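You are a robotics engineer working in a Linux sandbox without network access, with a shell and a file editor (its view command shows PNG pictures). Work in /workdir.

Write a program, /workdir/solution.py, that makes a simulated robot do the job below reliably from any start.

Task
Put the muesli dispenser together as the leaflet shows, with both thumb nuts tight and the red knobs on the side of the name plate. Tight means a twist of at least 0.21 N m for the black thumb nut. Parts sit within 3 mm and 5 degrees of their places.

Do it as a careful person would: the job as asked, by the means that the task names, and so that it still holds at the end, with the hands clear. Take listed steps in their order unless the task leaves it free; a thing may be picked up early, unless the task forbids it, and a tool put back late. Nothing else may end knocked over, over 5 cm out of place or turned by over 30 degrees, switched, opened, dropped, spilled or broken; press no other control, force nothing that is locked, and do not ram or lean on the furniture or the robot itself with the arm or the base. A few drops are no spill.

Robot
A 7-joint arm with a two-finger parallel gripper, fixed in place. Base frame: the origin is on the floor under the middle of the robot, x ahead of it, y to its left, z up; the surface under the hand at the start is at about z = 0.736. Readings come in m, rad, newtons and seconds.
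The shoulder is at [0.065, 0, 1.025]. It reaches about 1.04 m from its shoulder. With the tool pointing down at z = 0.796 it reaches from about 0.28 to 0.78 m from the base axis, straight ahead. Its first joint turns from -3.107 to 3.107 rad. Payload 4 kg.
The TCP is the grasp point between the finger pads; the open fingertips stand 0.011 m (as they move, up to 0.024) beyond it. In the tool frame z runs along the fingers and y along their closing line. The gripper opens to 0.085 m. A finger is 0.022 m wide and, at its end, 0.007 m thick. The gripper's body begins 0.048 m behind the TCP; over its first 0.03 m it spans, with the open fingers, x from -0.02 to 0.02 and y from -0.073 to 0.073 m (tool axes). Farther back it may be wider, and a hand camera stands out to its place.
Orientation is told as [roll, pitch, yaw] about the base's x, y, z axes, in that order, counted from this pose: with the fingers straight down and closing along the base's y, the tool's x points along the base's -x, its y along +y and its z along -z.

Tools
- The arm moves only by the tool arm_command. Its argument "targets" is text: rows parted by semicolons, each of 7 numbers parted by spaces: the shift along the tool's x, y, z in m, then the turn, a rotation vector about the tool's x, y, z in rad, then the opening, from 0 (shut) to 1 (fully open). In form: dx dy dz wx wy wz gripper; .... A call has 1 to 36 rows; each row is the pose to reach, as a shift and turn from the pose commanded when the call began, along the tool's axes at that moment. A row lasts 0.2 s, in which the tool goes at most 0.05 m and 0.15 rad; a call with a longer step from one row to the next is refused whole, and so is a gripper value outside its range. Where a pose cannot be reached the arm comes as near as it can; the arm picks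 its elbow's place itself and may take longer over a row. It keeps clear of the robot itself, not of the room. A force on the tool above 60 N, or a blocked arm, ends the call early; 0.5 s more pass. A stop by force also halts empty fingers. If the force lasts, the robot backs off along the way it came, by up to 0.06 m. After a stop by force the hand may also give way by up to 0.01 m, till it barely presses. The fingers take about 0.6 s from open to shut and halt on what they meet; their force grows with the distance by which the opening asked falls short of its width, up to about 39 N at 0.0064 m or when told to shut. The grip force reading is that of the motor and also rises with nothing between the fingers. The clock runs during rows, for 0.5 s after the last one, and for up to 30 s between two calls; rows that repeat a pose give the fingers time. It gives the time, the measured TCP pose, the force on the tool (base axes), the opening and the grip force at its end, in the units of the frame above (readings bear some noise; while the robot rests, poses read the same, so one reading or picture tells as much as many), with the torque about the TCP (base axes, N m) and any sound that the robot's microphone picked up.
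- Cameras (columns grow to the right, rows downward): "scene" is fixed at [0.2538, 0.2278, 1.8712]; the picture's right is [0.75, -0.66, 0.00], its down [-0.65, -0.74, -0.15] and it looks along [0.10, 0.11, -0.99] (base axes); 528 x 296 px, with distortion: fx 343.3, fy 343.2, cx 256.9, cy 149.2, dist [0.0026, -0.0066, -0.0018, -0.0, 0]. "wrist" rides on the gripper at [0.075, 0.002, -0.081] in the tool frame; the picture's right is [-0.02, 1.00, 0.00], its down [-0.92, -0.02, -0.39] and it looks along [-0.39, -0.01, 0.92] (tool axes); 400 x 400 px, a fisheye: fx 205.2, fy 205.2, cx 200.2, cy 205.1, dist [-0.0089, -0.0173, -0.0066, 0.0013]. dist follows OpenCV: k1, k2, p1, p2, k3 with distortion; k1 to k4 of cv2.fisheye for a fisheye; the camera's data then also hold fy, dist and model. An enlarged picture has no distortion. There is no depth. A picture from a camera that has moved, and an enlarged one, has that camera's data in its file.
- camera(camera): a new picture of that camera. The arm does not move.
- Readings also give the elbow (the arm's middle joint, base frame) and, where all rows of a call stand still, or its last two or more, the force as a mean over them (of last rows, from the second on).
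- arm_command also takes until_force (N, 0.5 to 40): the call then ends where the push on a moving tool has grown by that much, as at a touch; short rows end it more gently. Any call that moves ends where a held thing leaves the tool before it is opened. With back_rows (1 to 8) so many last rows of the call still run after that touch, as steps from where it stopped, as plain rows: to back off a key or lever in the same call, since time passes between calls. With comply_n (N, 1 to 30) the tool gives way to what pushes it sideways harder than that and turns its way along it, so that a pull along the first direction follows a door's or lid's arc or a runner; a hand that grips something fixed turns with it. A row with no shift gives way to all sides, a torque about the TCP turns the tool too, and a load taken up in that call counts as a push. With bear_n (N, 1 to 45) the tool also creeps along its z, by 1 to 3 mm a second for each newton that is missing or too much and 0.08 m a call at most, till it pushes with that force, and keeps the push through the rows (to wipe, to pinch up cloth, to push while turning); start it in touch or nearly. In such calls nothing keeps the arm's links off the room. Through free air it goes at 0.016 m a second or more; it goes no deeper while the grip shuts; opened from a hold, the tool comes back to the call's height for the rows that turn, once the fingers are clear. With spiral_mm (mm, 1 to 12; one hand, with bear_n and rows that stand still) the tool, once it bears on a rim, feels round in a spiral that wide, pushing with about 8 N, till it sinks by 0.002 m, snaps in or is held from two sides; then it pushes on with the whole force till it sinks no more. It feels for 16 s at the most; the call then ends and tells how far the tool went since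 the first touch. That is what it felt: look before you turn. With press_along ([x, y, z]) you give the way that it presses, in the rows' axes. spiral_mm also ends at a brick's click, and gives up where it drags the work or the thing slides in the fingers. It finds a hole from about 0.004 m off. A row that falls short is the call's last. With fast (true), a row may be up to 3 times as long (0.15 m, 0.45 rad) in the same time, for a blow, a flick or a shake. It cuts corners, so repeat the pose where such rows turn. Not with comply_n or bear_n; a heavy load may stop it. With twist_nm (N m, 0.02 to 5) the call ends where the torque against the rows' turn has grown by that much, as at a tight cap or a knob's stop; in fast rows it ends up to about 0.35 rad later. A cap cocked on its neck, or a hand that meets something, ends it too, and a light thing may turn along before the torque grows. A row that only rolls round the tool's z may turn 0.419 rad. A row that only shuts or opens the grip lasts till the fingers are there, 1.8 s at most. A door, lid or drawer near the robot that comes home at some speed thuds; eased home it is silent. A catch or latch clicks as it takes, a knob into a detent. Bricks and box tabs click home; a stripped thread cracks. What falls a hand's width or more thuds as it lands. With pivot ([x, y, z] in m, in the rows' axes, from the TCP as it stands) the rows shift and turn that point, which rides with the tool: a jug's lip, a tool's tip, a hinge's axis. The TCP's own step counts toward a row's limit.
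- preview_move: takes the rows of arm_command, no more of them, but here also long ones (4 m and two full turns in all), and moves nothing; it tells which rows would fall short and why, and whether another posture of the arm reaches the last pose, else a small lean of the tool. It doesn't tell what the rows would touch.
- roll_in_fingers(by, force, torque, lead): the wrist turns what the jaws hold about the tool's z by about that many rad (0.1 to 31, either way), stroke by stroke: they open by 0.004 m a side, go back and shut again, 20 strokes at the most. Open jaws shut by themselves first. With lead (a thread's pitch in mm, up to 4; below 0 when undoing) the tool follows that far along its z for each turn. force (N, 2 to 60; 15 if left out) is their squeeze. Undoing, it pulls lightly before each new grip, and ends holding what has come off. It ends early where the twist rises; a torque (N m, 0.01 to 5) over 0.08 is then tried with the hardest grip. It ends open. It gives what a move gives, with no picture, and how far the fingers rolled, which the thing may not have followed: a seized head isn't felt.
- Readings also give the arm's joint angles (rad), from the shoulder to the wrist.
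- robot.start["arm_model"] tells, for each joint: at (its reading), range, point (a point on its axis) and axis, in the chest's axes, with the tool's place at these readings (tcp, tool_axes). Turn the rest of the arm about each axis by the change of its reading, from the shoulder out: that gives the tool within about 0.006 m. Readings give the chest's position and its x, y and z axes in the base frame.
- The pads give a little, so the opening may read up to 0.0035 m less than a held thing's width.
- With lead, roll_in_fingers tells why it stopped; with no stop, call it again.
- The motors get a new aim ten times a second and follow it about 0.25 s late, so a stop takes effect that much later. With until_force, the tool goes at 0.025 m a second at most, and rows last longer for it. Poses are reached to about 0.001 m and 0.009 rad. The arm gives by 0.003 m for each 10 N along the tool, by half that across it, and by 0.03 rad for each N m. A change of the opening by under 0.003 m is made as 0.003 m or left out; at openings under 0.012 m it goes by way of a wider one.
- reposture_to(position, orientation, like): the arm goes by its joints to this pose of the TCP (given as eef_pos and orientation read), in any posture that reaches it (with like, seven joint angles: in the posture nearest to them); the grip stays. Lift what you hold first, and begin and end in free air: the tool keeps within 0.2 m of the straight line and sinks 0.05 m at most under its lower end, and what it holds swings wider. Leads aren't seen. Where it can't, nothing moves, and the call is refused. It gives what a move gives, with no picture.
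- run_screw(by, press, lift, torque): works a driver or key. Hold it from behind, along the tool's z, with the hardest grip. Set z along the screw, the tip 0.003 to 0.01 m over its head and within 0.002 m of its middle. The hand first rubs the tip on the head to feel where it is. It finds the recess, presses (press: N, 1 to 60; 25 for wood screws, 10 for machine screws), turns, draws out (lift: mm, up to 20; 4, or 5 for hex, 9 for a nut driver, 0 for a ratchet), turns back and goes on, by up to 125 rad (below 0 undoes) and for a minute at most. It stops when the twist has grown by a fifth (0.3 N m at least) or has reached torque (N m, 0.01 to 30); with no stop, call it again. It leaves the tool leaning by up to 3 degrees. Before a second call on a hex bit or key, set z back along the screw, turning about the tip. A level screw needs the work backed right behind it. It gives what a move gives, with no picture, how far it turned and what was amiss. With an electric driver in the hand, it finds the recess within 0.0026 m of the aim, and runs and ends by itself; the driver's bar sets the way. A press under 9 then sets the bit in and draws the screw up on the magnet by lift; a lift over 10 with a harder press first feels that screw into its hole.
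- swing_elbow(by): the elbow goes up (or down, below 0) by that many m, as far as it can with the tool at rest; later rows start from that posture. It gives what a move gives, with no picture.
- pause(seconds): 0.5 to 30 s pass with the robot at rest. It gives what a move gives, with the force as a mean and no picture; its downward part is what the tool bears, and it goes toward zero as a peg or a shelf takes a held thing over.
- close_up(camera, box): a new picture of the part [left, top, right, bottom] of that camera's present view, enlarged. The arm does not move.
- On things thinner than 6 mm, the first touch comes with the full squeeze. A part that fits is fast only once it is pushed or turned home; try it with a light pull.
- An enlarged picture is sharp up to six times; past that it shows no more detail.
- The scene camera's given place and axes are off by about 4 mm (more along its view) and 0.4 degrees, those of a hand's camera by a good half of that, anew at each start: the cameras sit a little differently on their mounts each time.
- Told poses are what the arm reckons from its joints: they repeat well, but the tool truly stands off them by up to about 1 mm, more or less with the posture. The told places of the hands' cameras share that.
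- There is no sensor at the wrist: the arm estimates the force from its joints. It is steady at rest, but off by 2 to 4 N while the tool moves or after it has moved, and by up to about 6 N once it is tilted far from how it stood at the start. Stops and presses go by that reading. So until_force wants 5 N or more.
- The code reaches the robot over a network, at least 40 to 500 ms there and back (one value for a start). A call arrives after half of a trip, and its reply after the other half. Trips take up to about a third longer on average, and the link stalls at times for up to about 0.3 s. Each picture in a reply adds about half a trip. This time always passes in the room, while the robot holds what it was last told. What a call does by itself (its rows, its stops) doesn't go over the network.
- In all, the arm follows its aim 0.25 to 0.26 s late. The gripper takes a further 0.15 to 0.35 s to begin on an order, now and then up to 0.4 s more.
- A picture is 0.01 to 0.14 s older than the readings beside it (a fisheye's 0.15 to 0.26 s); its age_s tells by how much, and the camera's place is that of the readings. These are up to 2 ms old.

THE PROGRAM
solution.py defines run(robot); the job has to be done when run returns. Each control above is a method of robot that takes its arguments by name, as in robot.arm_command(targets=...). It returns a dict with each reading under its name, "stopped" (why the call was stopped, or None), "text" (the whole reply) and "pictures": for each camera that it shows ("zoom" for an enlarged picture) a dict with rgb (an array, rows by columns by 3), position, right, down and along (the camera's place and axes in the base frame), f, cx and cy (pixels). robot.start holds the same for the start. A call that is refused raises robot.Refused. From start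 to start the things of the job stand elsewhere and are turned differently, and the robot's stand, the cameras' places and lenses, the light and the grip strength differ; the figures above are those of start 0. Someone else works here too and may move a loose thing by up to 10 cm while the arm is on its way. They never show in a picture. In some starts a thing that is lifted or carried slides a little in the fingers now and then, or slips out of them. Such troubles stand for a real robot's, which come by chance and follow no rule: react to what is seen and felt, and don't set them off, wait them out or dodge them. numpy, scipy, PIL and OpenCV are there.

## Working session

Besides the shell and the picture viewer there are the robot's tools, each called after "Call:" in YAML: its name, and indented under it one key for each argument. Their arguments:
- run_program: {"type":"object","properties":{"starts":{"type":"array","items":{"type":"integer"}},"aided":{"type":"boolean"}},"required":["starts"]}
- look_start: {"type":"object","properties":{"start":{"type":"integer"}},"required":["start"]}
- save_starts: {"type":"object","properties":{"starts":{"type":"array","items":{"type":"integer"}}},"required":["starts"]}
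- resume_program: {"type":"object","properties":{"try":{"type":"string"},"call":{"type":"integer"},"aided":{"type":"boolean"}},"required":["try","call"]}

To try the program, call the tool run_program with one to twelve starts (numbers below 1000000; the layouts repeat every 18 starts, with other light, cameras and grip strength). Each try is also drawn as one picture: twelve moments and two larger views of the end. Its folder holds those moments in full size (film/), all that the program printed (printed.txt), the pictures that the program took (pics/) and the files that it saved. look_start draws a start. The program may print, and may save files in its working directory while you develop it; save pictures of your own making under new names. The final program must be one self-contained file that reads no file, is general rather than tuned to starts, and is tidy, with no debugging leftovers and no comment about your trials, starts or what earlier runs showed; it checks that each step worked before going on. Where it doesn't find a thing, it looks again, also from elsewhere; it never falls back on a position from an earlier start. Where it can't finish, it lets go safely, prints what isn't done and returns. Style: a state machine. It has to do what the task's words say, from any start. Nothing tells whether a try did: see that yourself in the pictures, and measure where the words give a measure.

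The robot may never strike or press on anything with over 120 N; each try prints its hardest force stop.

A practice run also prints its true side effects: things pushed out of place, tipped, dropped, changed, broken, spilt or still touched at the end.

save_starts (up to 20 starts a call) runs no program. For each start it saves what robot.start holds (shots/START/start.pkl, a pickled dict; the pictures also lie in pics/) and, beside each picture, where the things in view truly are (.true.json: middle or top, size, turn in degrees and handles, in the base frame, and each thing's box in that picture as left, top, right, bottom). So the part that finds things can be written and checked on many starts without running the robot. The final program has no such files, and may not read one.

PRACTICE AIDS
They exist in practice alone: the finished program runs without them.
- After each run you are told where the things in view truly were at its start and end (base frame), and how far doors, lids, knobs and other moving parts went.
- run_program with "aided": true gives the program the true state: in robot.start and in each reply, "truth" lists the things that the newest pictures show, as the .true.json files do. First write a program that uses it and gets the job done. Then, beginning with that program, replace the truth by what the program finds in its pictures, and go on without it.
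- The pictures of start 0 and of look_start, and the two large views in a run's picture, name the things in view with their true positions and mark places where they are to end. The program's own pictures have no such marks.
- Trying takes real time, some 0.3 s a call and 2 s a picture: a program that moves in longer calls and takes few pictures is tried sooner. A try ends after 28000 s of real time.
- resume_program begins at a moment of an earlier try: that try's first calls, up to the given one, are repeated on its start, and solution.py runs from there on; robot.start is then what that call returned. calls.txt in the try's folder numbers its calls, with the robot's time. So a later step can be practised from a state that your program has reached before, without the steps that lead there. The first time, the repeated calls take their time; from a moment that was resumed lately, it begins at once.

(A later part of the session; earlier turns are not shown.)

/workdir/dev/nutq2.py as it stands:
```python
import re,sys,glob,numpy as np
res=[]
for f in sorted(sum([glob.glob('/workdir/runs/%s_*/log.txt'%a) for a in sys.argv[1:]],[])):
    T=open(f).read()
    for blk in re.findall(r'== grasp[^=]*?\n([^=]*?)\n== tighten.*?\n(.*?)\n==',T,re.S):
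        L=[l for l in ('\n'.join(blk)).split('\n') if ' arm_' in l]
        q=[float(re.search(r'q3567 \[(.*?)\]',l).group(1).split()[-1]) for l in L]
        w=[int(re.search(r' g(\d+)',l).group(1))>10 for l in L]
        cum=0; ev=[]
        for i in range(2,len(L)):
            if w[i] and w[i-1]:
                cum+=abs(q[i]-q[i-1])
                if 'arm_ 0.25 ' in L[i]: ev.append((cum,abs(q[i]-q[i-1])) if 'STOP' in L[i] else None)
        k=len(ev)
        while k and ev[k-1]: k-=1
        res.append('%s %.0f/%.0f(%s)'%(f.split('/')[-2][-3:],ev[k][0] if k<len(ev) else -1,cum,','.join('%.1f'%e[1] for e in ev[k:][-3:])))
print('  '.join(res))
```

Call:
run_program:
  starts: [221,222,223,224,225,226,227,228,229,230,231,232]
  aided: true

```text
start 221: the program ran to its end; ended at 1392 s after 593 calls; force stops 0; side effects: none; picture: runs/025_start221/film.png
truly, at the start (base frame, m): muesli dispenser base middle [0.512, 0.026, 0.809], turned -86.0 degrees; crumb pan middle [0.276, 0.331, 0.747], turned 105.0 degrees; wire grate middle [0.412, -0.406, 0.754], turned 95.0 degrees; dispenser deck middle [0.359, -0.002, 0.743], turned -79.0 degrees; portion chute middle [0.544, 0.361, 0.781], turned 154.0 degrees; paddle wheel middle [0.4, 0.402, 0.756], turned 168.0 degrees; muesli hopper middle [0.678, 0.421, 0.803], turned -132.0 degrees; muesli hopper lid middle [0.43, 0.265, 0.756], turned -78.0 degrees; portion chute middle [0.658, -0.053, 0.781], turned -176.0 degrees; paddle wheel middle [0.518, -0.382, 0.756], turned 0.0 degrees; muesli hopper middle [0.655, -0.364, 0.803], turned 16.0 degrees; muesli hopper lid middle [0.586, -0.227, 0.756], turned -71.0 degrees; black thumb nut middle [0.6, 0.182, 0.746], turned 9.0 degrees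; black thumb nut middle [0.723, -0.223, 0.746], turned -176.0 degrees
truly, at the end (base frame, m): muesli dispenser base middle [0.512, 0.026, 0.809], turned -86.0 degrees; crumb pan middle [0.511, 0.026, 0.76], turned -86.0 degrees; wire grate middle [0.512, 0.026, 0.771], turned 94.0 degrees; dispenser deck middle [0.511, 0.026, 0.867], turned -86.0 degrees; portion chute middle [0.508, 0.08, 0.888], turned 94.0 degrees; paddle wheel middle [0.503, -0.029, 0.896], turned -86.0 degrees; muesli hopper middle [0.515, -0.029, 0.984], turned -143.0 degrees; muesli hopper lid middle [0.507, 0.081, 1.059], turned -103.0 degrees; portion chute middle [0.516, -0.029, 0.888], turned -86.0 degrees; paddle wheel middle [0.495, 0.08, 0.896], turned -86.0 degrees; muesli hopper middle [0.508, 0.08, 0.984], turned 94.0 degrees; muesli hopper lid middle [0.515, -0.03, 1.059], turned -66.0 degrees; black thumb nut middle [0.502, 0.154, 0.879], turned -172.0 degrees; black thumb nut middle [0.521, -0.102, 0.879], turned -28.0 degrees
The dispenser is put together.

start 222: the program ran to its end; ended at 1384 s after 613 calls; force stops 0; side effects: none; picture: runs/025_start222/film.png
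truly, at the start (base frame, m): muesli dispenser base middle [0.487, 0.25, 0.819], turned -62.0 degrees; crumb pan middle [0.144, 0.415, 0.757], turned -56.0 degrees; wire grate middle [0.634, -0.143, 0.763], turned -45.0 degrees; dispenser deck middle [0.358, 0.12, 0.753], turned -45.0 degrees; portion chute middle [0.585, 0.377, 0.791], turned 67.0 degrees; paddle wheel middle [0.544, 0.457, 0.766], turned 122.0 degrees; muesli hopper middle [0.393, 0.573, 0.813], turned -56.0 degrees; muesli hopper lid middle [0.316, 0.457, 0.765], turned -50.0 degrees; portion chute middle [0.824, -0.172, 0.791], turned -125.0 degrees; paddle wheel middle [0.728, 0.22, 0.766], turned -107.0 degrees; muesli hopper middle [0.873, -0.012, 0.813], turned -122.0 degrees; muesli hopper lid middle [0.601, 0.044, 0.765], turned -44.0 degrees; black thumb nut middle [0.184, 0.526, 0.756], turned 148.0 degrees; black thumb nut middle [0.505, -0.064, 0.756], turned 170.0 degrees
truly, at the end (base frame, m): muesli dispenser base middle [0.486, 0.25, 0.819], turned -62.0 degrees; crumb pan middle [0.486, 0.25, 0.77], turned -62.0 degrees; wire grate middle [0.487, 0.25, 0.781], turned -62.0 degrees; dispenser deck middle [0.487, 0.25, 0.876], turned -62.0 degrees; portion chute middle [0.461, 0.298, 0.897], turned 118.0 degrees; paddle wheel middle [0.501, 0.194, 0.906], turned -62.0 degrees; muesli hopper middle [0.461, 0.299, 0.994], turned -71.0 degrees; muesli hopper lid middle [0.461, 0.298, 1.068], turned -67.0 degrees; portion chute middle [0.512, 0.201, 0.897], turned -62.0 degrees; paddle wheel middle [0.45, 0.293, 0.906], turned -62.0 degrees; muesli hopper middle [0.511, 0.2, 0.994], turned -105.0 degrees; muesli hopper lid middle [0.512, 0.201, 1.068], turned -16.0 degrees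; black thumb nut middle [0.546, 0.137, 0.889], turned 142.0 degrees; black thumb nut middle [0.427, 0.363, 0.889], turned -67.0 degrees
The dispenser is put together.

start 223: the program ran to its end; ended at 1262 s after 652 calls; force stops 0; side effects: none; picture: runs/025_start223/film.png
truly, at the start (base frame, m): muesli dispenser base middle [0.475, -0.234, 0.801], turned 80.0 degrees; crumb pan middle [0.347, 0.096, 0.741], turned -100.0 degrees; wire grate middle [0.275, -0.458, 0.748], turned -89.0 degrees; dispenser deck middle [0.321, -0.196, 0.738], turned -100.0 degrees; portion chute middle [0.67, -0.033, 0.775], turned -22.0 degrees; paddle wheel middle [0.477, 0.206, 0.75], turned 75.0 degrees; muesli hopper middle [0.743, 0.065, 0.796], turned 45.0 degrees; muesli hopper lid middle [0.554, 0.06, 0.75], turned -102.0 degrees; portion chute middle [0.578, -0.471, 0.775], turned 179.0 degrees; paddle wheel middle [0.359, -0.649, 0.75], turned 3.0 degrees; muesli hopper middle [0.539, -0.636, 0.796], turned 131.0 degrees; muesli hopper lid middle [0.422, -0.482, 0.75], turned -102.0 degrees; black thumb nut middle [0.716, 0.177, 0.74], turned 178.0 degrees; black thumb nut middle [0.68, -0.527, 0.74], turned 173.0 degrees
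truly, at the end (base frame, m): muesli dispenser base middle [0.475, -0.234, 0.801], turned 80.0 degrees; crumb pan middle [0.476, -0.234, 0.754], turned 80.0 degrees; wire grate middle [0.474, -0.233, 0.764], turned -101.0 degrees; dispenser deck middle [0.475, -0.234, 0.858], turned -100.0 degrees; portion chute middle [0.485, -0.182, 0.878], turned -101.0 degrees; paddle wheel middle [0.479, -0.289, 0.886], turned 80.0 degrees; muesli hopper middle [0.464, -0.287, 0.972], turned 21.0 degrees; muesli hopper lid middle [0.465, -0.287, 1.044], turned -150.0 degrees; portion chute middle [0.465, -0.287, 0.878], turned -100.0 degrees; paddle wheel middle [0.499, -0.185, 0.886], turned 79.0 degrees; muesli hopper middle [0.485, -0.182, 0.972], turned 148.0 degrees; muesli hopper lid middle [0.484, -0.183, 1.044], turned -79.0 degrees; black thumb nut middle [0.453, -0.357, 0.87], turned -37.0 degrees; black thumb nut middle [0.497, -0.111, 0.87], turned 74.0 degrees
approach: the wheel is not where it was
The dispenser is put together.

start 224: the program ran to its end; ended at 1341 s after 688 calls; force stops 0; side effects: none; picture: runs/025_start224/film.png
truly, at the start (base frame, m): muesli dispenser base middle [0.522, 0.229, 0.809], turned -45.0 degrees; crumb pan middle [0.233, 0.308, 0.748], turned -43.0 degrees; wire grate middle [0.615, -0.05, 0.755], turned 102.0 degrees; dispenser deck middle [0.4, 0.105, 0.745], turned 138.0 degrees; portion chute middle [0.632, 0.35, 0.782], turned 100.0 degrees; paddle wheel middle [0.235, 0.483, 0.757], turned -49.0 degrees; muesli hopper middle [0.266, 0.626, 0.803], turned -128.0 degrees; muesli hopper lid middle [0.386, 0.457, 0.757], turned -39.0 degrees; portion chute middle [0.703, 0.226, 0.782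], turned -73.0 degrees; paddle wheel middle [0.754, -0.196, 0.757], turned 85.0 degrees; muesli hopper middle [0.928, -0.05, 0.803], turned -33.0 degrees; muesli hopper lid middle [0.79, 0.09, 0.757], turned -63.0 degrees; black thumb nut middle [0.481, 0.625, 0.748], turned -139.0 degrees; black thumb nut middle [0.745, -0.02, 0.748], turned -90.0 degrees
truly, at the end (base frame, m): muesli dispenser base middle [0.521, 0.228, 0.809], turned -45.0 degrees; crumb pan middle [0.521, 0.228, 0.762], turned 135.0 degrees; wire grate middle [0.521, 0.229, 0.772], turned 136.0 degrees; dispenser deck middle [0.522, 0.229, 0.866], turned 135.0 degrees; portion chute middle [0.56, 0.19, 0.886], turned 135.0 degrees; paddle wheel middle [0.473, 0.258, 0.895], turned -45.0 degrees; muesli hopper middle [0.483, 0.267, 0.981], turned -173.0 degrees; muesli hopper lid middle [0.484, 0.266, 1.054], turned -65.0 degrees; portion chute middle [0.483, 0.266, 0.886], turned -45.0 degrees; paddle wheel middle [0.551, 0.181, 0.895], turned -45.0 degrees; muesli hopper middle [0.56, 0.189, 0.981], turned 0.0 degrees; muesli hopper lid middle [0.561, 0.19, 1.054], turned -43.0 degrees; black thumb nut middle [0.61, 0.14, 0.878], turned 170.0 degrees; black thumb nut middle [0.431, 0.317, 0.878], turned -23.0 degrees
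approach: the pan is not where it was
lift: stopped in row 7: the held thing left the tool; the commanded pose is now the measured one
The dispenser is put together.

start 225: the program ran to its end; ended at 1435 s after 639 calls; force stops 0; side effects: none; picture: runs/025_start225/film.png
truly, at the start (base frame, m): muesli dispenser base middle [0.551, 0.161, 0.814], turned -74.0 degrees; crumb pan middle [0.311, 0.406, 0.75], turned -79.0 degrees; wire grate middle [0.499, -0.266, 0.756], turned 150.0 degrees; dispenser deck middle [0.375, 0.012, 0.746], turned 109.0 degrees; portion chute middle [0.692, 0.159, 0.785], turned 39.0 degrees; paddle wheel middle [0.478, 0.545, 0.759], turned -80.0 degrees; muesli hopper middle [0.62, 0.495, 0.808], turned 138.0 degrees; muesli hopper lid middle [0.484, 0.38, 0.758], turned -74.0 degrees; portion chute middle [0.681, -0.082, 0.785], turned -76.0 degrees; paddle wheel middle [0.669, -0.331, 0.759], turned -176.0 degrees; muesli hopper middle [0.79, -0.195, 0.808], turned 138.0 degrees; muesli hopper lid middle [0.561, -0.073, 0.758], turned -71.0 degrees; black thumb nut middle [0.327, 0.634, 0.749], turned -59.0 degrees; black thumb nut middle [0.738, -0.055, 0.749], turned -44.0 degrees
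truly, at the end (base frame, m): muesli dispenser base middle [0.551, 0.161, 0.814], turned -74.0 degrees; crumb pan middle [0.551, 0.16, 0.763], turned -74.0 degrees; wire grate middle [0.552, 0.161, 0.774], turned 107.0 degrees; dispenser deck middle [0.551, 0.16, 0.874], turned 106.0 degrees; portion chute middle [0.567, 0.105, 0.896], turned 106.0 degrees; paddle wheel middle [0.522, 0.212, 0.905], turned -73.0 degrees; muesli hopper middle [0.535, 0.215, 0.996], turned 95.0 degrees; muesli hopper lid middle [0.567, 0.106, 1.073], turned -116.0 degrees; portion chute middle [0.535, 0.215, 0.896], turned -73.0 degrees; paddle wheel middle [0.553, 0.102, 0.904], turned -74.0 degrees; muesli hopper middle [0.567, 0.105, 0.996], turned -160.0 degrees; muesli hopper lid middle [0.535, 0.216, 1.073], turned -24.0 degrees; black thumb nut middle [0.513, 0.289, 0.887], turned -92.0 degrees; black thumb nut middle [0.589, 0.033, 0.887], turned 97.0 degrees
lift: the part is not seen in the fingers
approach: the pan is not where it was
The dispenser is put together.

start 226: the program ran to its end; ended at 1575 s after 651 calls; force stops 0; side effects: none; picture: runs/025_start226/film.png
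truly, at the start (base frame, m): muesli dispenser base middle [0.593, 0.107, 0.82], turned -78.0 degrees; crumb pan middle [0.388, 0.394, 0.757], turned -91.0 degrees; wire grate middle [0.474, -0.24, 0.764], turned 98.0 degrees; dispenser deck middle [0.446, 0.04, 0.753], turned -95.0 degrees; portion chute middle [0.725, 0.164, 0.792], turned -79.0 degrees; paddle wheel middle [0.396, 0.606, 0.766], turned 135.0 degrees; muesli hopper middle [0.618, 0.558, 0.814], turned 93.0 degrees; muesli hopper lid middle [0.62, 0.414, 0.766], turned -122.0 degrees; portion chute middle [0.743, -0.101, 0.792], turned 70.0 degrees; paddle wheel middle [0.647, -0.259, 0.766], turned 122.0 degrees; muesli hopper middle [0.802, -0.259, 0.814], turned 26.0 degrees; muesli hopper lid middle [0.629, -0.118, 0.766], turned -97.0 degrees; black thumb nut middle [0.275, 0.523, 0.756], turned -77.0 degrees; black thumb nut middle [0.694, -0.192, 0.756], turned -136.0 degrees
truly, at the end (base frame, m): muesli dispenser base middle [0.593, 0.107, 0.82], turned -78.0 degrees; crumb pan middle [0.593, 0.108, 0.771], turned 101.0 degrees; wire grate middle [0.593, 0.107, 0.781], turned 101.0 degrees; dispenser deck middle [0.593, 0.107, 0.878], turned -78.0 degrees; portion chute middle [0.581, 0.161, 0.9], turned -78.0 degrees; paddle wheel middle [0.59, 0.05, 0.908], turned -79.0 degrees; muesli hopper middle [0.603, 0.052, 0.998], turned 61.0 degrees; muesli hopper lid middle [0.603, 0.052, 1.073], turned -153.0 degrees; portion chute middle [0.604, 0.052, 0.9], turned 101.0 degrees; paddle wheel middle [0.568, 0.159, 0.908], turned -78.0 degrees; muesli hopper middle [0.582, 0.161, 0.998], turned 65.0 degrees; muesli hopper lid middle [0.581, 0.162, 1.073], turned -68.0 degrees; black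 thumb nut middle [0.566, 0.234, 0.891], turned 116.0 degrees; black thumb nut middle [0.619, -0.02, 0.891], turned 91.0 degrees
approach: the grate is not where it was
The dispenser is put together.

start 227: the program ran to its end; ended at 1847 s after 801 calls; force stops 0; side effects: none; picture: runs/025_start227/film.png
truly, at the start (base frame, m): muesli dispenser base middle [0.575, 0.112, 0.802], turned -62.0 degrees; crumb pan middle [0.304, 0.278, 0.741], turned -65.0 degrees; wire grate middle [0.577, -0.237, 0.748], turned -61.0 degrees; dispenser deck middle [0.46, 0.039, 0.738], turned -67.0 degrees; portion chute middle [0.358, 0.459, 0.775], turned 178.0 degrees; paddle wheel middle [0.489, 0.639, 0.75], turned 17.0 degrees; muesli hopper middle [0.529, 0.444, 0.796], turned 90.0 degrees; muesli hopper lid middle [0.426, 0.306, 0.75], turned -64.0 degrees; portion chute middle [0.694, 0.189, 0.775], turned -81.0 degrees; paddle wheel middle [0.842, -0.184, 0.75], turned 111.0 degrees; muesli hopper middle [0.979, -0.093, 0.796], turned -10.0 degrees; muesli hopper lid middle [0.686, -0.066, 0.75], turned -180.0 degrees; black thumb nut middle [0.304, 0.54, 0.74], turned -55.0 degrees; black thumb nut middle [0.745, -0.217, 0.74], turned -10.0 degrees
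truly, at the end (base frame, m): muesli dispenser base middle [0.574, 0.111, 0.802], turned -62.0 degrees; crumb pan middle [0.575, 0.111, 0.754], turned 118.0 degrees; wire grate middle [0.574, 0.111, 0.765], turned -62.0 degrees; dispenser deck middle [0.575, 0.111, 0.859], turned -62.0 degrees; portion chute middle [0.55, 0.158, 0.879], turned 118.0 degrees; paddle wheel middle [0.588, 0.056, 0.888], turned -63.0 degrees; muesli hopper middle [0.55, 0.158, 0.974], turned 57.0 degrees; muesli hopper lid middle [0.55, 0.157, 1.047], turned -94.0 degrees; portion chute middle [0.6, 0.062, 0.879], turned -63.0 degrees; paddle wheel middle [0.539, 0.153, 0.888], turned -62.0 degrees; muesli hopper middle [0.601, 0.062, 0.974], turned 32.0 degrees; muesli hopper lid middle [0.601, 0.062, 1.047], turned -174.0 degrees; black thumb nut middle [0.516, 0.222, 0.871], turned 46.0 degrees; black thumb nut middle [0.633, -0.001, 0.871], turned 77.0 degrees
grasp: the fingers missed
bring: there is no free way
grasp: something is in the fingers' way
lift: the part is caught
approach: the chute is not where it was
lift: stopped in row 7: the held thing left the tool; the commanded pose is now the measured one
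The dispenser is put together.

start 228: the program ran to its end; ended at 1494 s after 654 calls; force stops 0; side effects: none; picture: runs/025_start228/film.png
truly, at the start (base frame, m): muesli dispenser base middle [0.457, 0.333, 0.809], turned -47.0 degrees; crumb pan middle [0.126, 0.493, 0.746], turned -69.0 degrees; wire grate middle [0.472, 0.014, 0.753], turned -53.0 degrees; dispenser deck middle [0.297, 0.257, 0.742], turned -41.0 degrees; portion chute middle [0.283, 0.533, 0.781], turned 26.0 degrees; paddle wheel middle [0.286, 0.618, 0.755], turned 135.0 degrees; muesli hopper middle [0.388, 0.643, 0.803], turned 38.0 degrees; muesli hopper lid middle [0.138, 0.705, 0.755], turned 41.0 degrees; portion chute middle [0.724, 0.207, 0.781], turned -13.0 degrees; paddle wheel middle [0.657, -0.016, 0.755], turned 134.0 degrees; muesli hopper middle [0.79, 0.093, 0.803], turned -153.0 degrees; muesli hopper lid middle [0.608, 0.134, 0.755], turned 0.0 degrees; black thumb nut middle [0.434, 0.729, 0.745], turned 9.0 degrees; black thumb nut middle [0.676, -0.157, 0.745], turned 89.0 degrees
truly, at the end (base frame, m): muesli dispenser base middle [0.457, 0.332, 0.809], turned -47.0 degrees; crumb pan middle [0.457, 0.332, 0.759], turned 133.0 degrees; wire grate middle [0.456, 0.333, 0.77], turned 132.0 degrees; dispenser deck middle [0.457, 0.332, 0.868], turned -47.0 degrees; portion chute middle [0.419, 0.374, 0.89], turned -47.0 degrees; paddle wheel middle [0.485, 0.282, 0.898], turned -48.0 degrees; muesli hopper middle [0.42, 0.374, 0.989], turned -41.0 degrees; muesli hopper lid middle [0.496, 0.29, 1.065], turned -20.0 degrees; portion chute middle [0.495, 0.291, 0.89], turned -48.0 degrees; paddle wheel middle [0.41, 0.365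, 0.898], turned -47.0 degrees; muesli hopper middle [0.495, 0.29, 0.989], turned -111.0 degrees; muesli hopper lid middle [0.42, 0.375, 1.065], turned 26.0 degrees; black thumb nut middle [0.546, 0.236, 0.881], turned 156.0 degrees; black thumb nut middle [0.367, 0.429, 0.881], turned -114.0 degrees
grasp: the fingers missed
The dispenser is put together.

start 229: the program ran to its end; ended at 1279 s after 624 calls; force stops 0; side effects: none; picture: runs/025_start229/film.png
truly, at the start (base frame, m): muesli dispenser base middle [0.453, -0.241, 0.817], turned -112.0 degrees; crumb pan middle [0.392, 0.118, 0.752], turned -113.0 degrees; wire grate middle [0.218, -0.482, 0.759], turned -108.0 degrees; dispenser deck middle [0.294, -0.186, 0.748], turned -110.0 degrees; portion chute middle [0.645, -0.165, 0.788], turned 43.0 degrees; paddle wheel middle [0.579, 0.187, 0.761], turned 51.0 degrees; muesli hopper middle [0.698, 0.171, 0.811], turned -22.0 degrees; muesli hopper lid middle [0.537, 0.02, 0.761], turned -115.0 degrees; portion chute middle [0.616, -0.258, 0.788], turned -140.0 degrees; paddle wheel middle [0.407, -0.65, 0.761], turned 179.0 degrees; muesli hopper middle [0.529, -0.607, 0.811], turned -137.0 degrees; muesli hopper lid middle [0.375, -0.456, 0.761], turned -123.0 degrees; black thumb nut middle [0.501, 0.261, 0.751], turned -103.0 degrees; black thumb nut middle [0.317, -0.7, 0.751], turned -129.0 degrees
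truly, at the end (base frame, m): muesli dispenser base middle [0.453, -0.241, 0.817], turned -112.0 degrees; crumb pan middle [0.453, -0.241, 0.766], turned 68.0 degrees; wire grate middle [0.454, -0.24, 0.777], turned -112.0 degrees; dispenser deck middle [0.453, -0.241, 0.877], turned -112.0 degrees; portion chute middle [0.431, -0.294, 0.899], turned 67.0 degrees; paddle wheel middle [0.418, -0.289, 0.908], turned -113.0 degrees; muesli hopper middle [0.475, -0.188, 1.0], turned -57.0 degrees; muesli hopper lid middle [0.475, -0.188, 1.078], turned -134.0 degrees; portion chute middle [0.474, -0.188, 0.899], turned -113.0 degrees; paddle wheel middle [0.462, -0.182, 0.908], turned -113.0 degrees; muesli hopper middle [0.431, -0.294, 1.0], turned -113.0 degrees; muesli hopper lid middle [0.431, -0.294, 1.078], turned -100.0 degrees; black thumb nut middle [0.504, -0.117, 0.89], turned 26.0 degrees; black thumb nut middle [0.402, -0.365, 0.89], turned 55.0 degrees
The dispenser is put together.

start 230: the program ran to its end; ended at 1419 s after 671 calls; force stops 0; side effects: none; picture: runs/025_start230/film.png
truly, at the start (base frame, m): muesli dispenser base middle [0.487, 0.348, 0.806], turned -47.0 degrees; crumb pan middle [0.138, 0.412, 0.745], turned 132.0 degrees; wire grate middle [0.529, -0.007, 0.751], turned -48.0 degrees; dispenser deck middle [0.349, 0.213, 0.741], turned -52.0 degrees; portion chute middle [0.177, 0.647, 0.778], turned 111.0 degrees; paddle wheel middle [0.214, 0.56, 0.753], turned -62.0 degrees; muesli hopper middle [0.398, 0.737, 0.8], turned -102.0 degrees; muesli hopper lid middle [0.296, 0.475, 0.753], turned -38.0 degrees; portion chute middle [0.72, 0.277, 0.778], turned -81.0 degrees; paddle wheel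 middle [0.747, 0.02, 0.753], turned 105.0 degrees; muesli hopper middle [0.852, 0.214, 0.8], turned 58.0 degrees; muesli hopper lid middle [0.641, 0.187, 0.753], turned -157.0 degrees; black thumb nut middle [0.529, 0.534, 0.744], turned 156.0 degrees; black thumb nut middle [0.624, 0.029, 0.744], turned 164.0 degrees
truly, at the end (base frame, m): muesli dispenser base middle [0.487, 0.348, 0.806], turned -47.0 degrees; crumb pan middle [0.488, 0.348, 0.758], turned -47.0 degrees; wire grate middle [0.488, 0.348, 0.768], turned 133.0 degrees; dispenser deck middle [0.488, 0.347, 0.863], turned -47.0 degrees; portion chute middle [0.525, 0.308, 0.883], turned -47.0 degrees; paddle wheel middle [0.442, 0.379, 0.892], turned -47.0 degrees; muesli hopper middle [0.45, 0.388, 0.979], turned -102.0 degrees; muesli hopper lid middle [0.451, 0.388, 1.052], turned -53.0 degrees; portion chute middle [0.45, 0.388, 0.883], turned -47.0 degrees; paddle wheel middle [0.515, 0.3, 0.892], turned 133.0 degrees; muesli hopper middle [0.525, 0.308, 0.979], turned 75.0 degrees; muesli hopper lid middle [0.525, 0.308, 1.052], turned -124.0 degrees; black thumb nut middle [0.574, 0.256, 0.875], turned -43.0 degrees; black thumb nut middle [0.4, 0.44, 0.875], turned 34.0 degrees
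bring: stopped in row 7: the held thing left the tool; the commanded pose is now the measured one
set_down: stopped in row 26: the held thing left the tool; the commanded pose is now the measured one
The dispenser is put together.

start 231: the program ran to its end; ended at 1254 s after 628 calls; force stops 0; side effects: none; picture: runs/025_start231/film.png
truly, at the start (base frame, m): muesli dispenser base middle [0.38, 0.429, 0.807], turned -36.0 degrees; crumb pan middle [0.007, 0.512, 0.747], turned -44.0 degrees; wire grate middle [0.591, 0.033, 0.754], turned 131.0 degrees; dispenser deck middle [0.255, 0.287, 0.743], turned 137.0 degrees; portion chute middle [0.363, 0.636, 0.781], turned 85.0 degrees; paddle wheel middle [-0.111, 0.678, 0.756], turned -4.0 degrees; muesli hopper middle [0.127, 0.805, 0.802], turned 122.0 degrees; muesli hopper lid middle [0.178, 0.626, 0.755], turned -144.0 degrees; portion chute middle [0.468, 0.505, 0.781], turned -39.0 degrees; paddle wheel middle [0.739, 0.136, 0.756], turned -127.0 degrees; muesli hopper middle [0.726, 0.354, 0.802], turned -23.0 degrees; muesli hopper lid middle [0.498, 0.201, 0.755], turned -65.0 degrees; black thumb nut middle [0.091, 0.645, 0.746], turned 125.0 degrees; black thumb nut middle [0.408, 0.147, 0.746], turned 48.0 degrees
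truly, at the end (base frame, m): muesli dispenser base middle [0.38, 0.429, 0.807], turned -37.0 degrees; crumb pan middle [0.38, 0.428, 0.76], turned -36.0 degrees; wire grate middle [0.381, 0.429, 0.77], turned 144.0 degrees; dispenser deck middle [0.38, 0.43, 0.864], turned 143.0 degrees; portion chute middle [0.422, 0.397, 0.884], turned 143.0 degrees; paddle wheel middle [0.328, 0.452, 0.893], turned -37.0 degrees; muesli hopper middle [0.423, 0.397, 0.979], turned 104.0 degrees; muesli hopper lid middle [0.423, 0.397, 1.051], turned -167.0 degrees; portion chute middle [0.336, 0.461, 0.884], turned -37.0 degrees; paddle wheel middle [0.414, 0.387, 0.893], turned -36.0 degrees; muesli hopper middle [0.337, 0.461, 0.979], turned -16.0 degrees; muesli hopper lid middle [0.337, 0.461, 1.051], turned -28.0 degrees; black thumb nut middle [0.279, 0.503, 0.876], turned -57.0 degrees; black thumb nut middle [0.48, 0.354, 0.876], turned -48.0 degrees
lift: stopped in row 6: the held thing left the tool; the commanded pose is now the measured one
The dispenser is put together.

start 232: the program ran to its end; ended at 1274 s after 670 calls; force stops 0; side effects: none; picture: runs/025_start232/film.png
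truly, at the start (base frame, m): muesli dispenser base middle [0.375, 0.383, 0.801], turned -43.0 degrees; crumb pan middle [0.067, 0.449, 0.741], turned 155.0 degrees; wire grate middle [0.569, 0.036, 0.747], turned -40.0 degrees; dispenser deck middle [0.28, 0.273, 0.737], turned -39.0 degrees; portion chute middle [-0.055, 0.564, 0.774], turned 28.0 degrees; paddle wheel middle [0.315, 0.666, 0.75], turned 87.0 degrees; muesli hopper middle [0.196, 0.737, 0.795], turned 19.0 degrees; muesli hopper lid middle [0.235, 0.546, 0.749], turned -28.0 degrees; portion chute middle [0.5, 0.502, 0.774], turned -137.0 degrees; paddle wheel middle [0.845, 0.191, 0.75], turned 49.0 degrees; muesli hopper middle [0.721, 0.088, 0.795], turned -144.0 degrees; muesli hopper lid middle [0.557, 0.197, 0.749], turned -57.0 degrees; black thumb nut middle [0.138, 0.627, 0.74], turned 52.0 degrees; black thumb nut middle [0.434, 0.108, 0.74], turned -85.0 degrees; muesli dispenser leaflet middle [0.625, 0.626, 0.873], turned -37.0 degrees
truly, at the end (base frame, m): muesli dispenser base middle [0.373, 0.383, 0.801], turned -42.0 degrees; crumb pan middle [0.373, 0.383, 0.754], turned 137.0 degrees; wire grate middle [0.373, 0.384, 0.764], turned -42.0 degrees; dispenser deck middle [0.373, 0.383, 0.857], turned -42.0 degrees; portion chute middle [0.334, 0.419, 0.877], turned -43.0 degrees; paddle wheel middle [0.326, 0.41, 0.886], turned -43.0 degrees; muesli hopper middle [0.413, 0.347, 0.972], turned 7.0 degrees; muesli hopper lid middle [0.334, 0.419, 1.044], turned -37.0 degrees; portion chute middle [0.413, 0.346, 0.877], turned 137.0 degrees; paddle wheel middle [0.405, 0.337, 0.886], turned -43.0 degrees; muesli hopper middle [0.334, 0.419, 0.972], turned -97.0 degrees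; muesli hopper lid middle [0.414, 0.347, 1.044], turned -37.0 degrees; black thumb nut middle [0.281, 0.467, 0.869], turned 101.0 degrees; black thumb nut middle [0.465, 0.299, 0.869], turned 40.0 degrees
find_parts: not in sight: pan
The dispenser is put together.
```

```bash
cd /workdir && python3 dev/nutq2.py 025 | fold -w 200; grep -h "fingers slip" runs/025_*/printed.txt; grep -n "!!\|## NEWPLACE" runs/025_start227/log.txt | cut -c1-200
```

```text
221 26/36(0.4,0.0,0.0)  221 29/36(0.9,0.1,0.0)  222 35/42(0.8,0.0,0.0)  222 35/42(1.5,0.0,0.0)  223 28/36(0.0,0.2,0.2)  223 27/36(0.0,0.1,0.0)  224 36/41(2.3,0.0,0.0)  224 36/43(1.7,0.0,0.0)  225 26/3
6(0.2,0.1,0.2)  225 26/36(0.2,0.2,0.2)  226 34/40(2.1,0.3,0.0)  226 33/39(1.4,0.3,0.3)  227 29/35(1.6,0.0,0.0)  227 28/38(1.8,0.0,0.0)  228 34/41(0.2,0.1,0.1)  228 34/42(0.3,0.1,0.0)  229 34/42(0.4,0.
5,0.4)  229 34/43(0.1,0.1,0.2)  230 29/39(2.3,0.1,0.0)  230 34/39(2.4,0.0,0.0)  231 33/39(2.1,0.2,0.2)  231 33/39(1.5,0.3,0.3)  232 34/41(0.7,0.0,0.1)  232 31/41(0.8,0.1,0.1)
55:## NEWPLACE pan [551. 128. 912.] yaw 134.0 tilt 1 call 59
97:## NEWPLACE grate [ 627. -205.  748.] yaw -62.0 tilt 0 call 94
100:!! TROUBLE grasp grate the fingers missed
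130:!! TROUBLE bring grate there is no free way
154:!! TROUBLE grasp grate something is in the fingers' way
181:## NEWPLACE grate [590.  33. 941.] yaw -90.0 tilt 12 call 163
273:## NEWPLACE nut [517. 222. 907.] yaw -17.0 tilt 1 call 239
293:## NEWPLACE nut [516. 223. 877.] yaw -108.0 tilt 0 call 253
367:## NEWPLACE nut [516. 223. 871.] yaw 46.0 tilt 0 call 323
391:## NEWPLACE nut [636.   1. 909.] yaw 13.0 tilt 1 call 339
411:## NEWPLACE nut [634.   1. 877.] yaw -67.0 tilt 0 call 353
427:!! TROUBLE lift right nut the part is caught
429:## NEWPLACE base [574. 113. 807.] yaw -62.0 tilt 2 call 365
430:## NEWPLACE pan [575. 112. 759.] yaw 118.0 tilt 2 call 365
431:## NEWPLACE grate [574. 112. 769.] yaw -62.0 tilt 2 call 365
432:## NEWPLACE deck [574. 114. 863.] yaw -62.0 tilt 2 call 365
520:## NEWPLACE nut [633.  -1. 871.] yaw 77.0 tilt 0 call 446
535:!! TROUBLE approach left chute the chute is not where it was
575:## NEWPLACE chute [552. 159. 935.] yaw 118.0 tilt 1 call 499
683:## NEWPLACE wheel [541. 151. 968.] yaw -63.0 tilt 0 call 575
747:!! TROUBLE lift right wheel stopped in row 7: the held thing left the tool; the commanded pose is now the measured one
749:## NEWPLACE wheel [352. 457. 750.] yaw -44.0 tilt 60 call 621
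804:## NEWPLACE wheel [589.  56. 966.] yaw -62.0 tilt 1 call 664
844:## NEWPLACE hopper [ 552.  158. 1014.] yaw 57.0 tilt 0 call 693
879:## NEWPLACE hopper [975. -91. 797.] yaw -3.0 tilt 3 call 721
885:## NEWPLACE hopper [ 599.   60. 1014.] yaw 35.0 tilt 1 call 726
929:## NEWPLACE lid [ 551.  157. 1083.] yaw -94.0 tilt 0 call 760
969:## NEWPLACE lid [ 601.   61. 1084.] yaw -174.0 tilt 1 call 786
```

View /workdir/runs/025_start227/film.png

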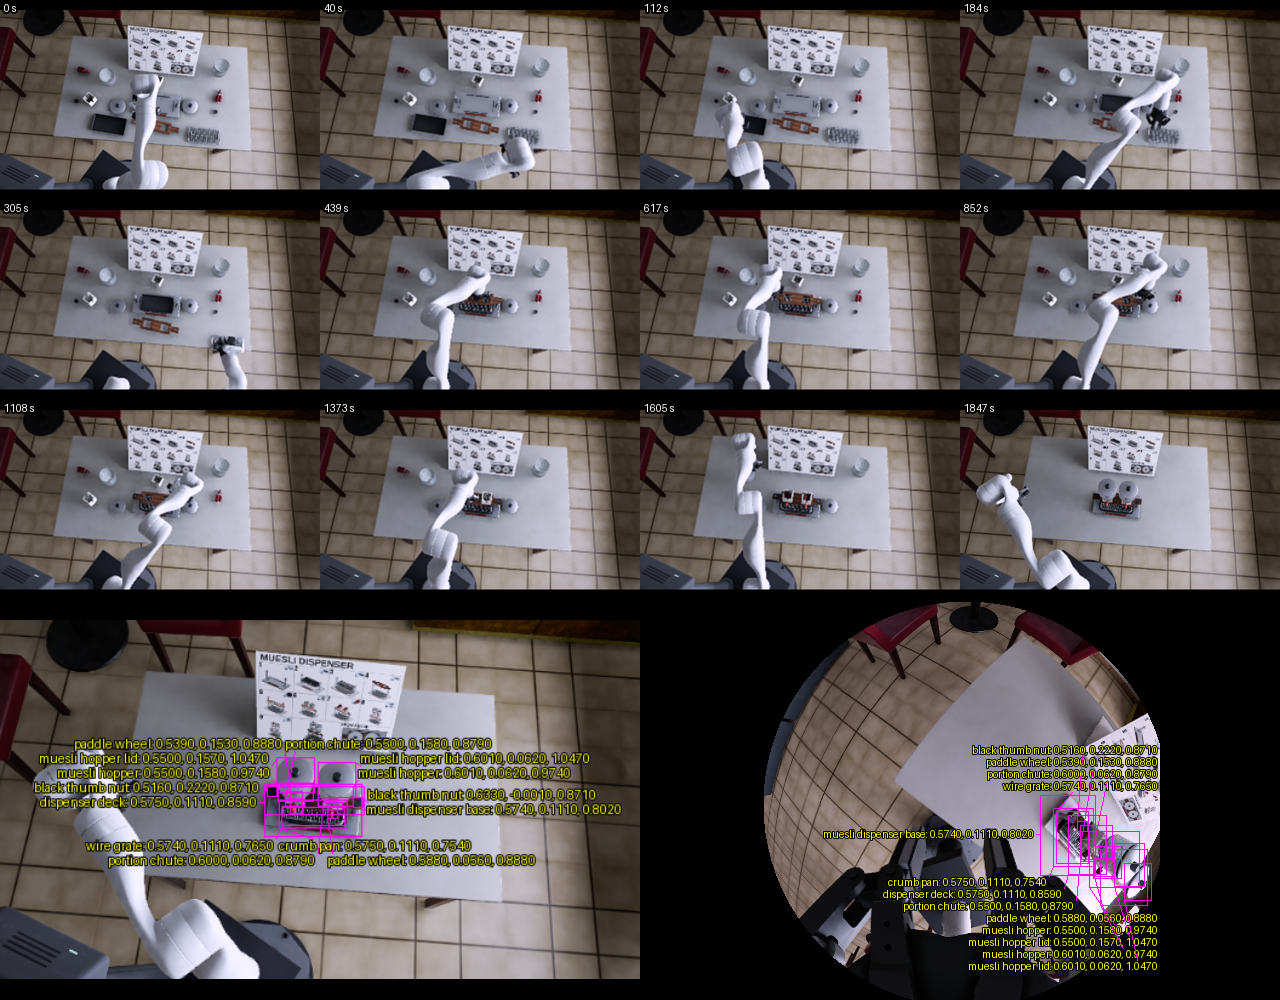

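```bash
cd /workdir && sed -n 392,450p runs/025_start227/log.txt | cut -c1-190
```

```text
   c339 t793 arm_ [634.9   0.3 928.5] F [0. 2. 3.] Tz -0.01 w25.3 g44 q3567 [ 0.5 -0.4  1.1  0.2]  
== align [right nut] call 339 cpu 125
  fit_load68 nut 0.87/172 moved [0.7 0.5 0.2] [-0.5  0.1  0. ] true [-0.7  0.1 -0.3] tilt 1/0.2 yaw 14.7 
  fit_stand69 base 0.70/795 moved [-0.1 -0.2 -0. ] [0. 0. 0.] true [-0.3 -0.6  0.1] tilt 0/0.0 yaw 0.0 
  OFF [ 0.5 -1.4 37.4] [-0.1 -0.1 -0.4] 
   c342 t797 arm_ [633.3  -0.8 902. ] F [1. 1. 1.] Tz 0.22 w25.3 g44 q3567 [ 0.5 -0.4  1.1  0.3]  
  fit_load70 nut 0.88/172 moved [0.7 0.4 0.3] [-0.6  0.1  0. ] true [-0.7  0.1 -0.1] tilt 1/0.2 yaw -14.8 
  fit_stand71 base 0.75/581 moved [-0.2  0.  -0. ] [-0.  0.  0.] true [-0.1 -0.4  0.1] tilt 0/0.0 yaw 0.0 
  OFF [-0.8 -0.3 11.5] [-0.2 -0.1  0.2] 
   c345 t800 arm_ [632.9   0.3 901.9] F [1. 0. 3.] Tz 0.15 w25.3 g44 q3567 [ 0.5 -0.4  1.1  0.3]  
  fit_load72 nut 0.88/168 moved [0.7 0.5 0.2] [-0.5  0.1  0. ] true [-0.6  0.8  0.5] tilt 1/0.4 yaw -14.8 
  fit_stand73 base 0.74/602 moved [-0.1 -0.1 -0. ] [-0.  0.  0.] true [-0.2 -0.5  0.1] tilt 0/0.0 yaw -0.0 
  OFF [ 0.1  0.6 11.2] [0.3 0.2 0.2] 
== start_thread [right nut] call 347 cpu 126
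   c348 t804 arm_ 6 [632.6   0.5 897.5] F [-2.  1.  7.] Tz -0.05 w24.4 g44 q3567 [ 0.5 -0.4  1.1  0.3]  
   c349 t807 arm_ 0.25 [633.5   1.4 897.5] F [-0.  0.  3.] Tz -0.06 w24.4 g44 q3567 [ 0.9 -0.6  1.3 -1.1]  
   c350 t809 arm_ [633.4   1.4 897.5] F [0. 0. 0.] Tz -0.08 w24.4 g44 q3567 [ 0.9 -0.6  1.3 -1.1]  
   c351 t811 arm_ 6 [633.4   1.4 897.4] F [-1.  0.  1.] Tz -0.09 w24.4 g44 q3567 [ 0.9 -0.6  1.3 -1.1] STOP in row 6: the force on the tool changed by as much as was asked; the commanded pos
   c352 t812 arm_ [633.5   1.4 897.4] F [-0.  0.  3.] Tz -0.09 w24.4 g43 q3567 [ 0.9 -0.6  1.3 -1.1]  
## NEWPLACE nut [634.   1. 877.] yaw -67.0 tilt 0 call 353
   c353 t814 arm_ [633.4   1.3 898.2] F [0. 1. 2.] Tz -0.10 w39.2 g0 q3567 [ 0.9 -0.6  1.3 -1.1]  
   c354 t816 arm_ [633.7   1.7 948.8] F [-1.  1. -0.] Tz -0.12 w39.2 g0 q3567 [ 0.9 -0.6  1.4 -1.2]  
== plan [right nut] call 354 cpu 126
== approach [right nut] call 354 cpu 132
  grip nut cost 0.00 w 25.1 polar [  0. 574. 897.   0.   0.   2.] 
   c355 t826 arm_ [ 633.8    0.2 1046.1] F [-0. -0.  2.] Tz -0.11 w39.2 g0 q3567 [ 0.6 -0.3  1.6  0.2]  
   c356 t828 arm_ [ 633.8    0.2 1046. ] F [-0. -0.  2.] Tz -0.09 w39.2 g0 q3567 [ 0.6 -0.3  1.6  0.2]  
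  fit_part74 nut 0.84/280 moved [-0.8 -5.  -6. ] [-12.1   2.1  -0.1] true [-4.1 -0.5 -5.6] tilt 0/12.3 yaw -14.0 LOOSE
   c359 t832 arm_ [633.7  -1.1 950.1] F [0. 2. 3.] Tz 0.28 w39.2 g0 q3567 [ 0.5 -0.4  1.7  0.4]  
  fit_part75 nut 0.63/558 moved [-0.3  0.7  3.6] [1.7 0.9 0.8] true [-2.9 -0.3 -2.2] tilt 0/10.9 yaw -13.3 LOOSE
== grasp [right nut] call 361 cpu 134
   c362 t837 arm_ 10 [634.7   0.6 893.4] F [-0.  1.  2.] Tz 0.01 w39.2 g0 q3567 [ 0.5 -0.4  1.5  0.4]  
   c363 t839 arm_ [634.9  -0.  893.6] F [ 1. -0.  1.] Tz 0.00 w25.5 g44 q3567 [ 0.5 -0.4  1.5  0.4]  
== lift [right nut] call 363 cpu 134
   c364 t841 arm_ 15 [634.7   0.9 897.4] F [ 2. -4. -8.] Tz -0.09 w24.4 g44 q3567 [ 0.5 -0.4  1.5  0.4] STOP in row 6: the force on the tool changed by as much as was asked; the commanded po
!! TROUBLE lift right nut the part is caught
== recover [right nut] call 364 cpu 134
## NEWPLACE base [574. 113. 807.] yaw -62.0 tilt 2 call 365
## NEWPLACE pan [575. 112. 759.] yaw 118.0 tilt 2 call 365
## NEWPLACE grate [574. 112. 769.] yaw -62.0 tilt 2 call 365
## NEWPLACE deck [574. 114. 863.] yaw -62.0 tilt 2 call 365
   c365 t844 arm_ 12 [633.    3.8 904.5] F [ 2. -4. -8.] Tz 0.11 w24.4 g44 q3567 [ 0.5 -0.3  1.5  0.4] STOP in row 6: the force on the tool changed by as much as was asked; the commanded pos
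   c366 t846 arm_ 8 [634.7  -0.9 895.8] F [ 0.  1. -2.] Tz 0.05 w24.0 g44 q3567 [ 0.5 -0.3  1.5  0.4] STOP in row 7: the force on the tool changed by as much as was asked; the commanded pos 
   c367 t848 arm_ [634.7  -0.9 895.8] F [2. 1. 1.] Tz -0.02 w39.2 g0 q3567 [ 0.5 -0.3  1.5  0.4]  
   c368 t852 arm_ 15 [634.9  -2.2 956.3] F [ 0. -1.  0.] Tz -0.05 w39.2 g0 q3567 [ 0.5 -0.3  1.7  0.3]  
== look_about [right nut] call 368 cpu 135
   c369 t854 arm_ [ 501.6  -83.5 1122.3] F [0. 1. 3.] Tz -0.08 w39.2 g0 q3567 [ 0.6 -0.1  1.2  0.1]  
   c371 t858 arm_ [ 630.     3.1 1123.2] F [-0. -1.  2.] Tz -0.06 w39.2 g0 q3567 [ 0.6 -0.3  1.4  0.2]  
   c373 t860 arm_ [ 500.2   89.  1123.1] F [ 1. -1.  2.] Tz -0.15 w39.2 g0 q3567 [ 0.5 -0.1  1.2  0.1]  
== review [right nut] call 374 cpu 135
== find_parts [right nut] call 374 cpu 135
  found nut [632.6  -0.5 878.3] lean 2 share 0.75 cpu 1
  find76 nut 0.75/467 moved [ 0.3 -2.  -0.5] [-2.   0.9 -1.7] true [-0.4 -0.5  1.3] tilt 0/2.1 yaw -5.7 LOOSE
== choose [right nut] call 374 cpu 137
== plan [right nut] call 374 cpu 137
== approach [right nut] call 374 cpu 143
  grip nut cost 0.00 w 25.1 polar [ -0. 572. 898.   2.  -2.  26.] 
   c375 t871 arm_ [ 631.8   -2.2 1047.8] F [-0. -0.  3.] Tz -0.03 w39.2 g0 q3567 [ 0.5 -0.3  1.5  0.7]  
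   c376 t873 arm_ [ 631.7   -2.3 1048. ] F [-0. -0.  2.] Tz -0.04 w39.2 g0 q3567 [ 0.5 -0.3  1.5  0.7]  
```

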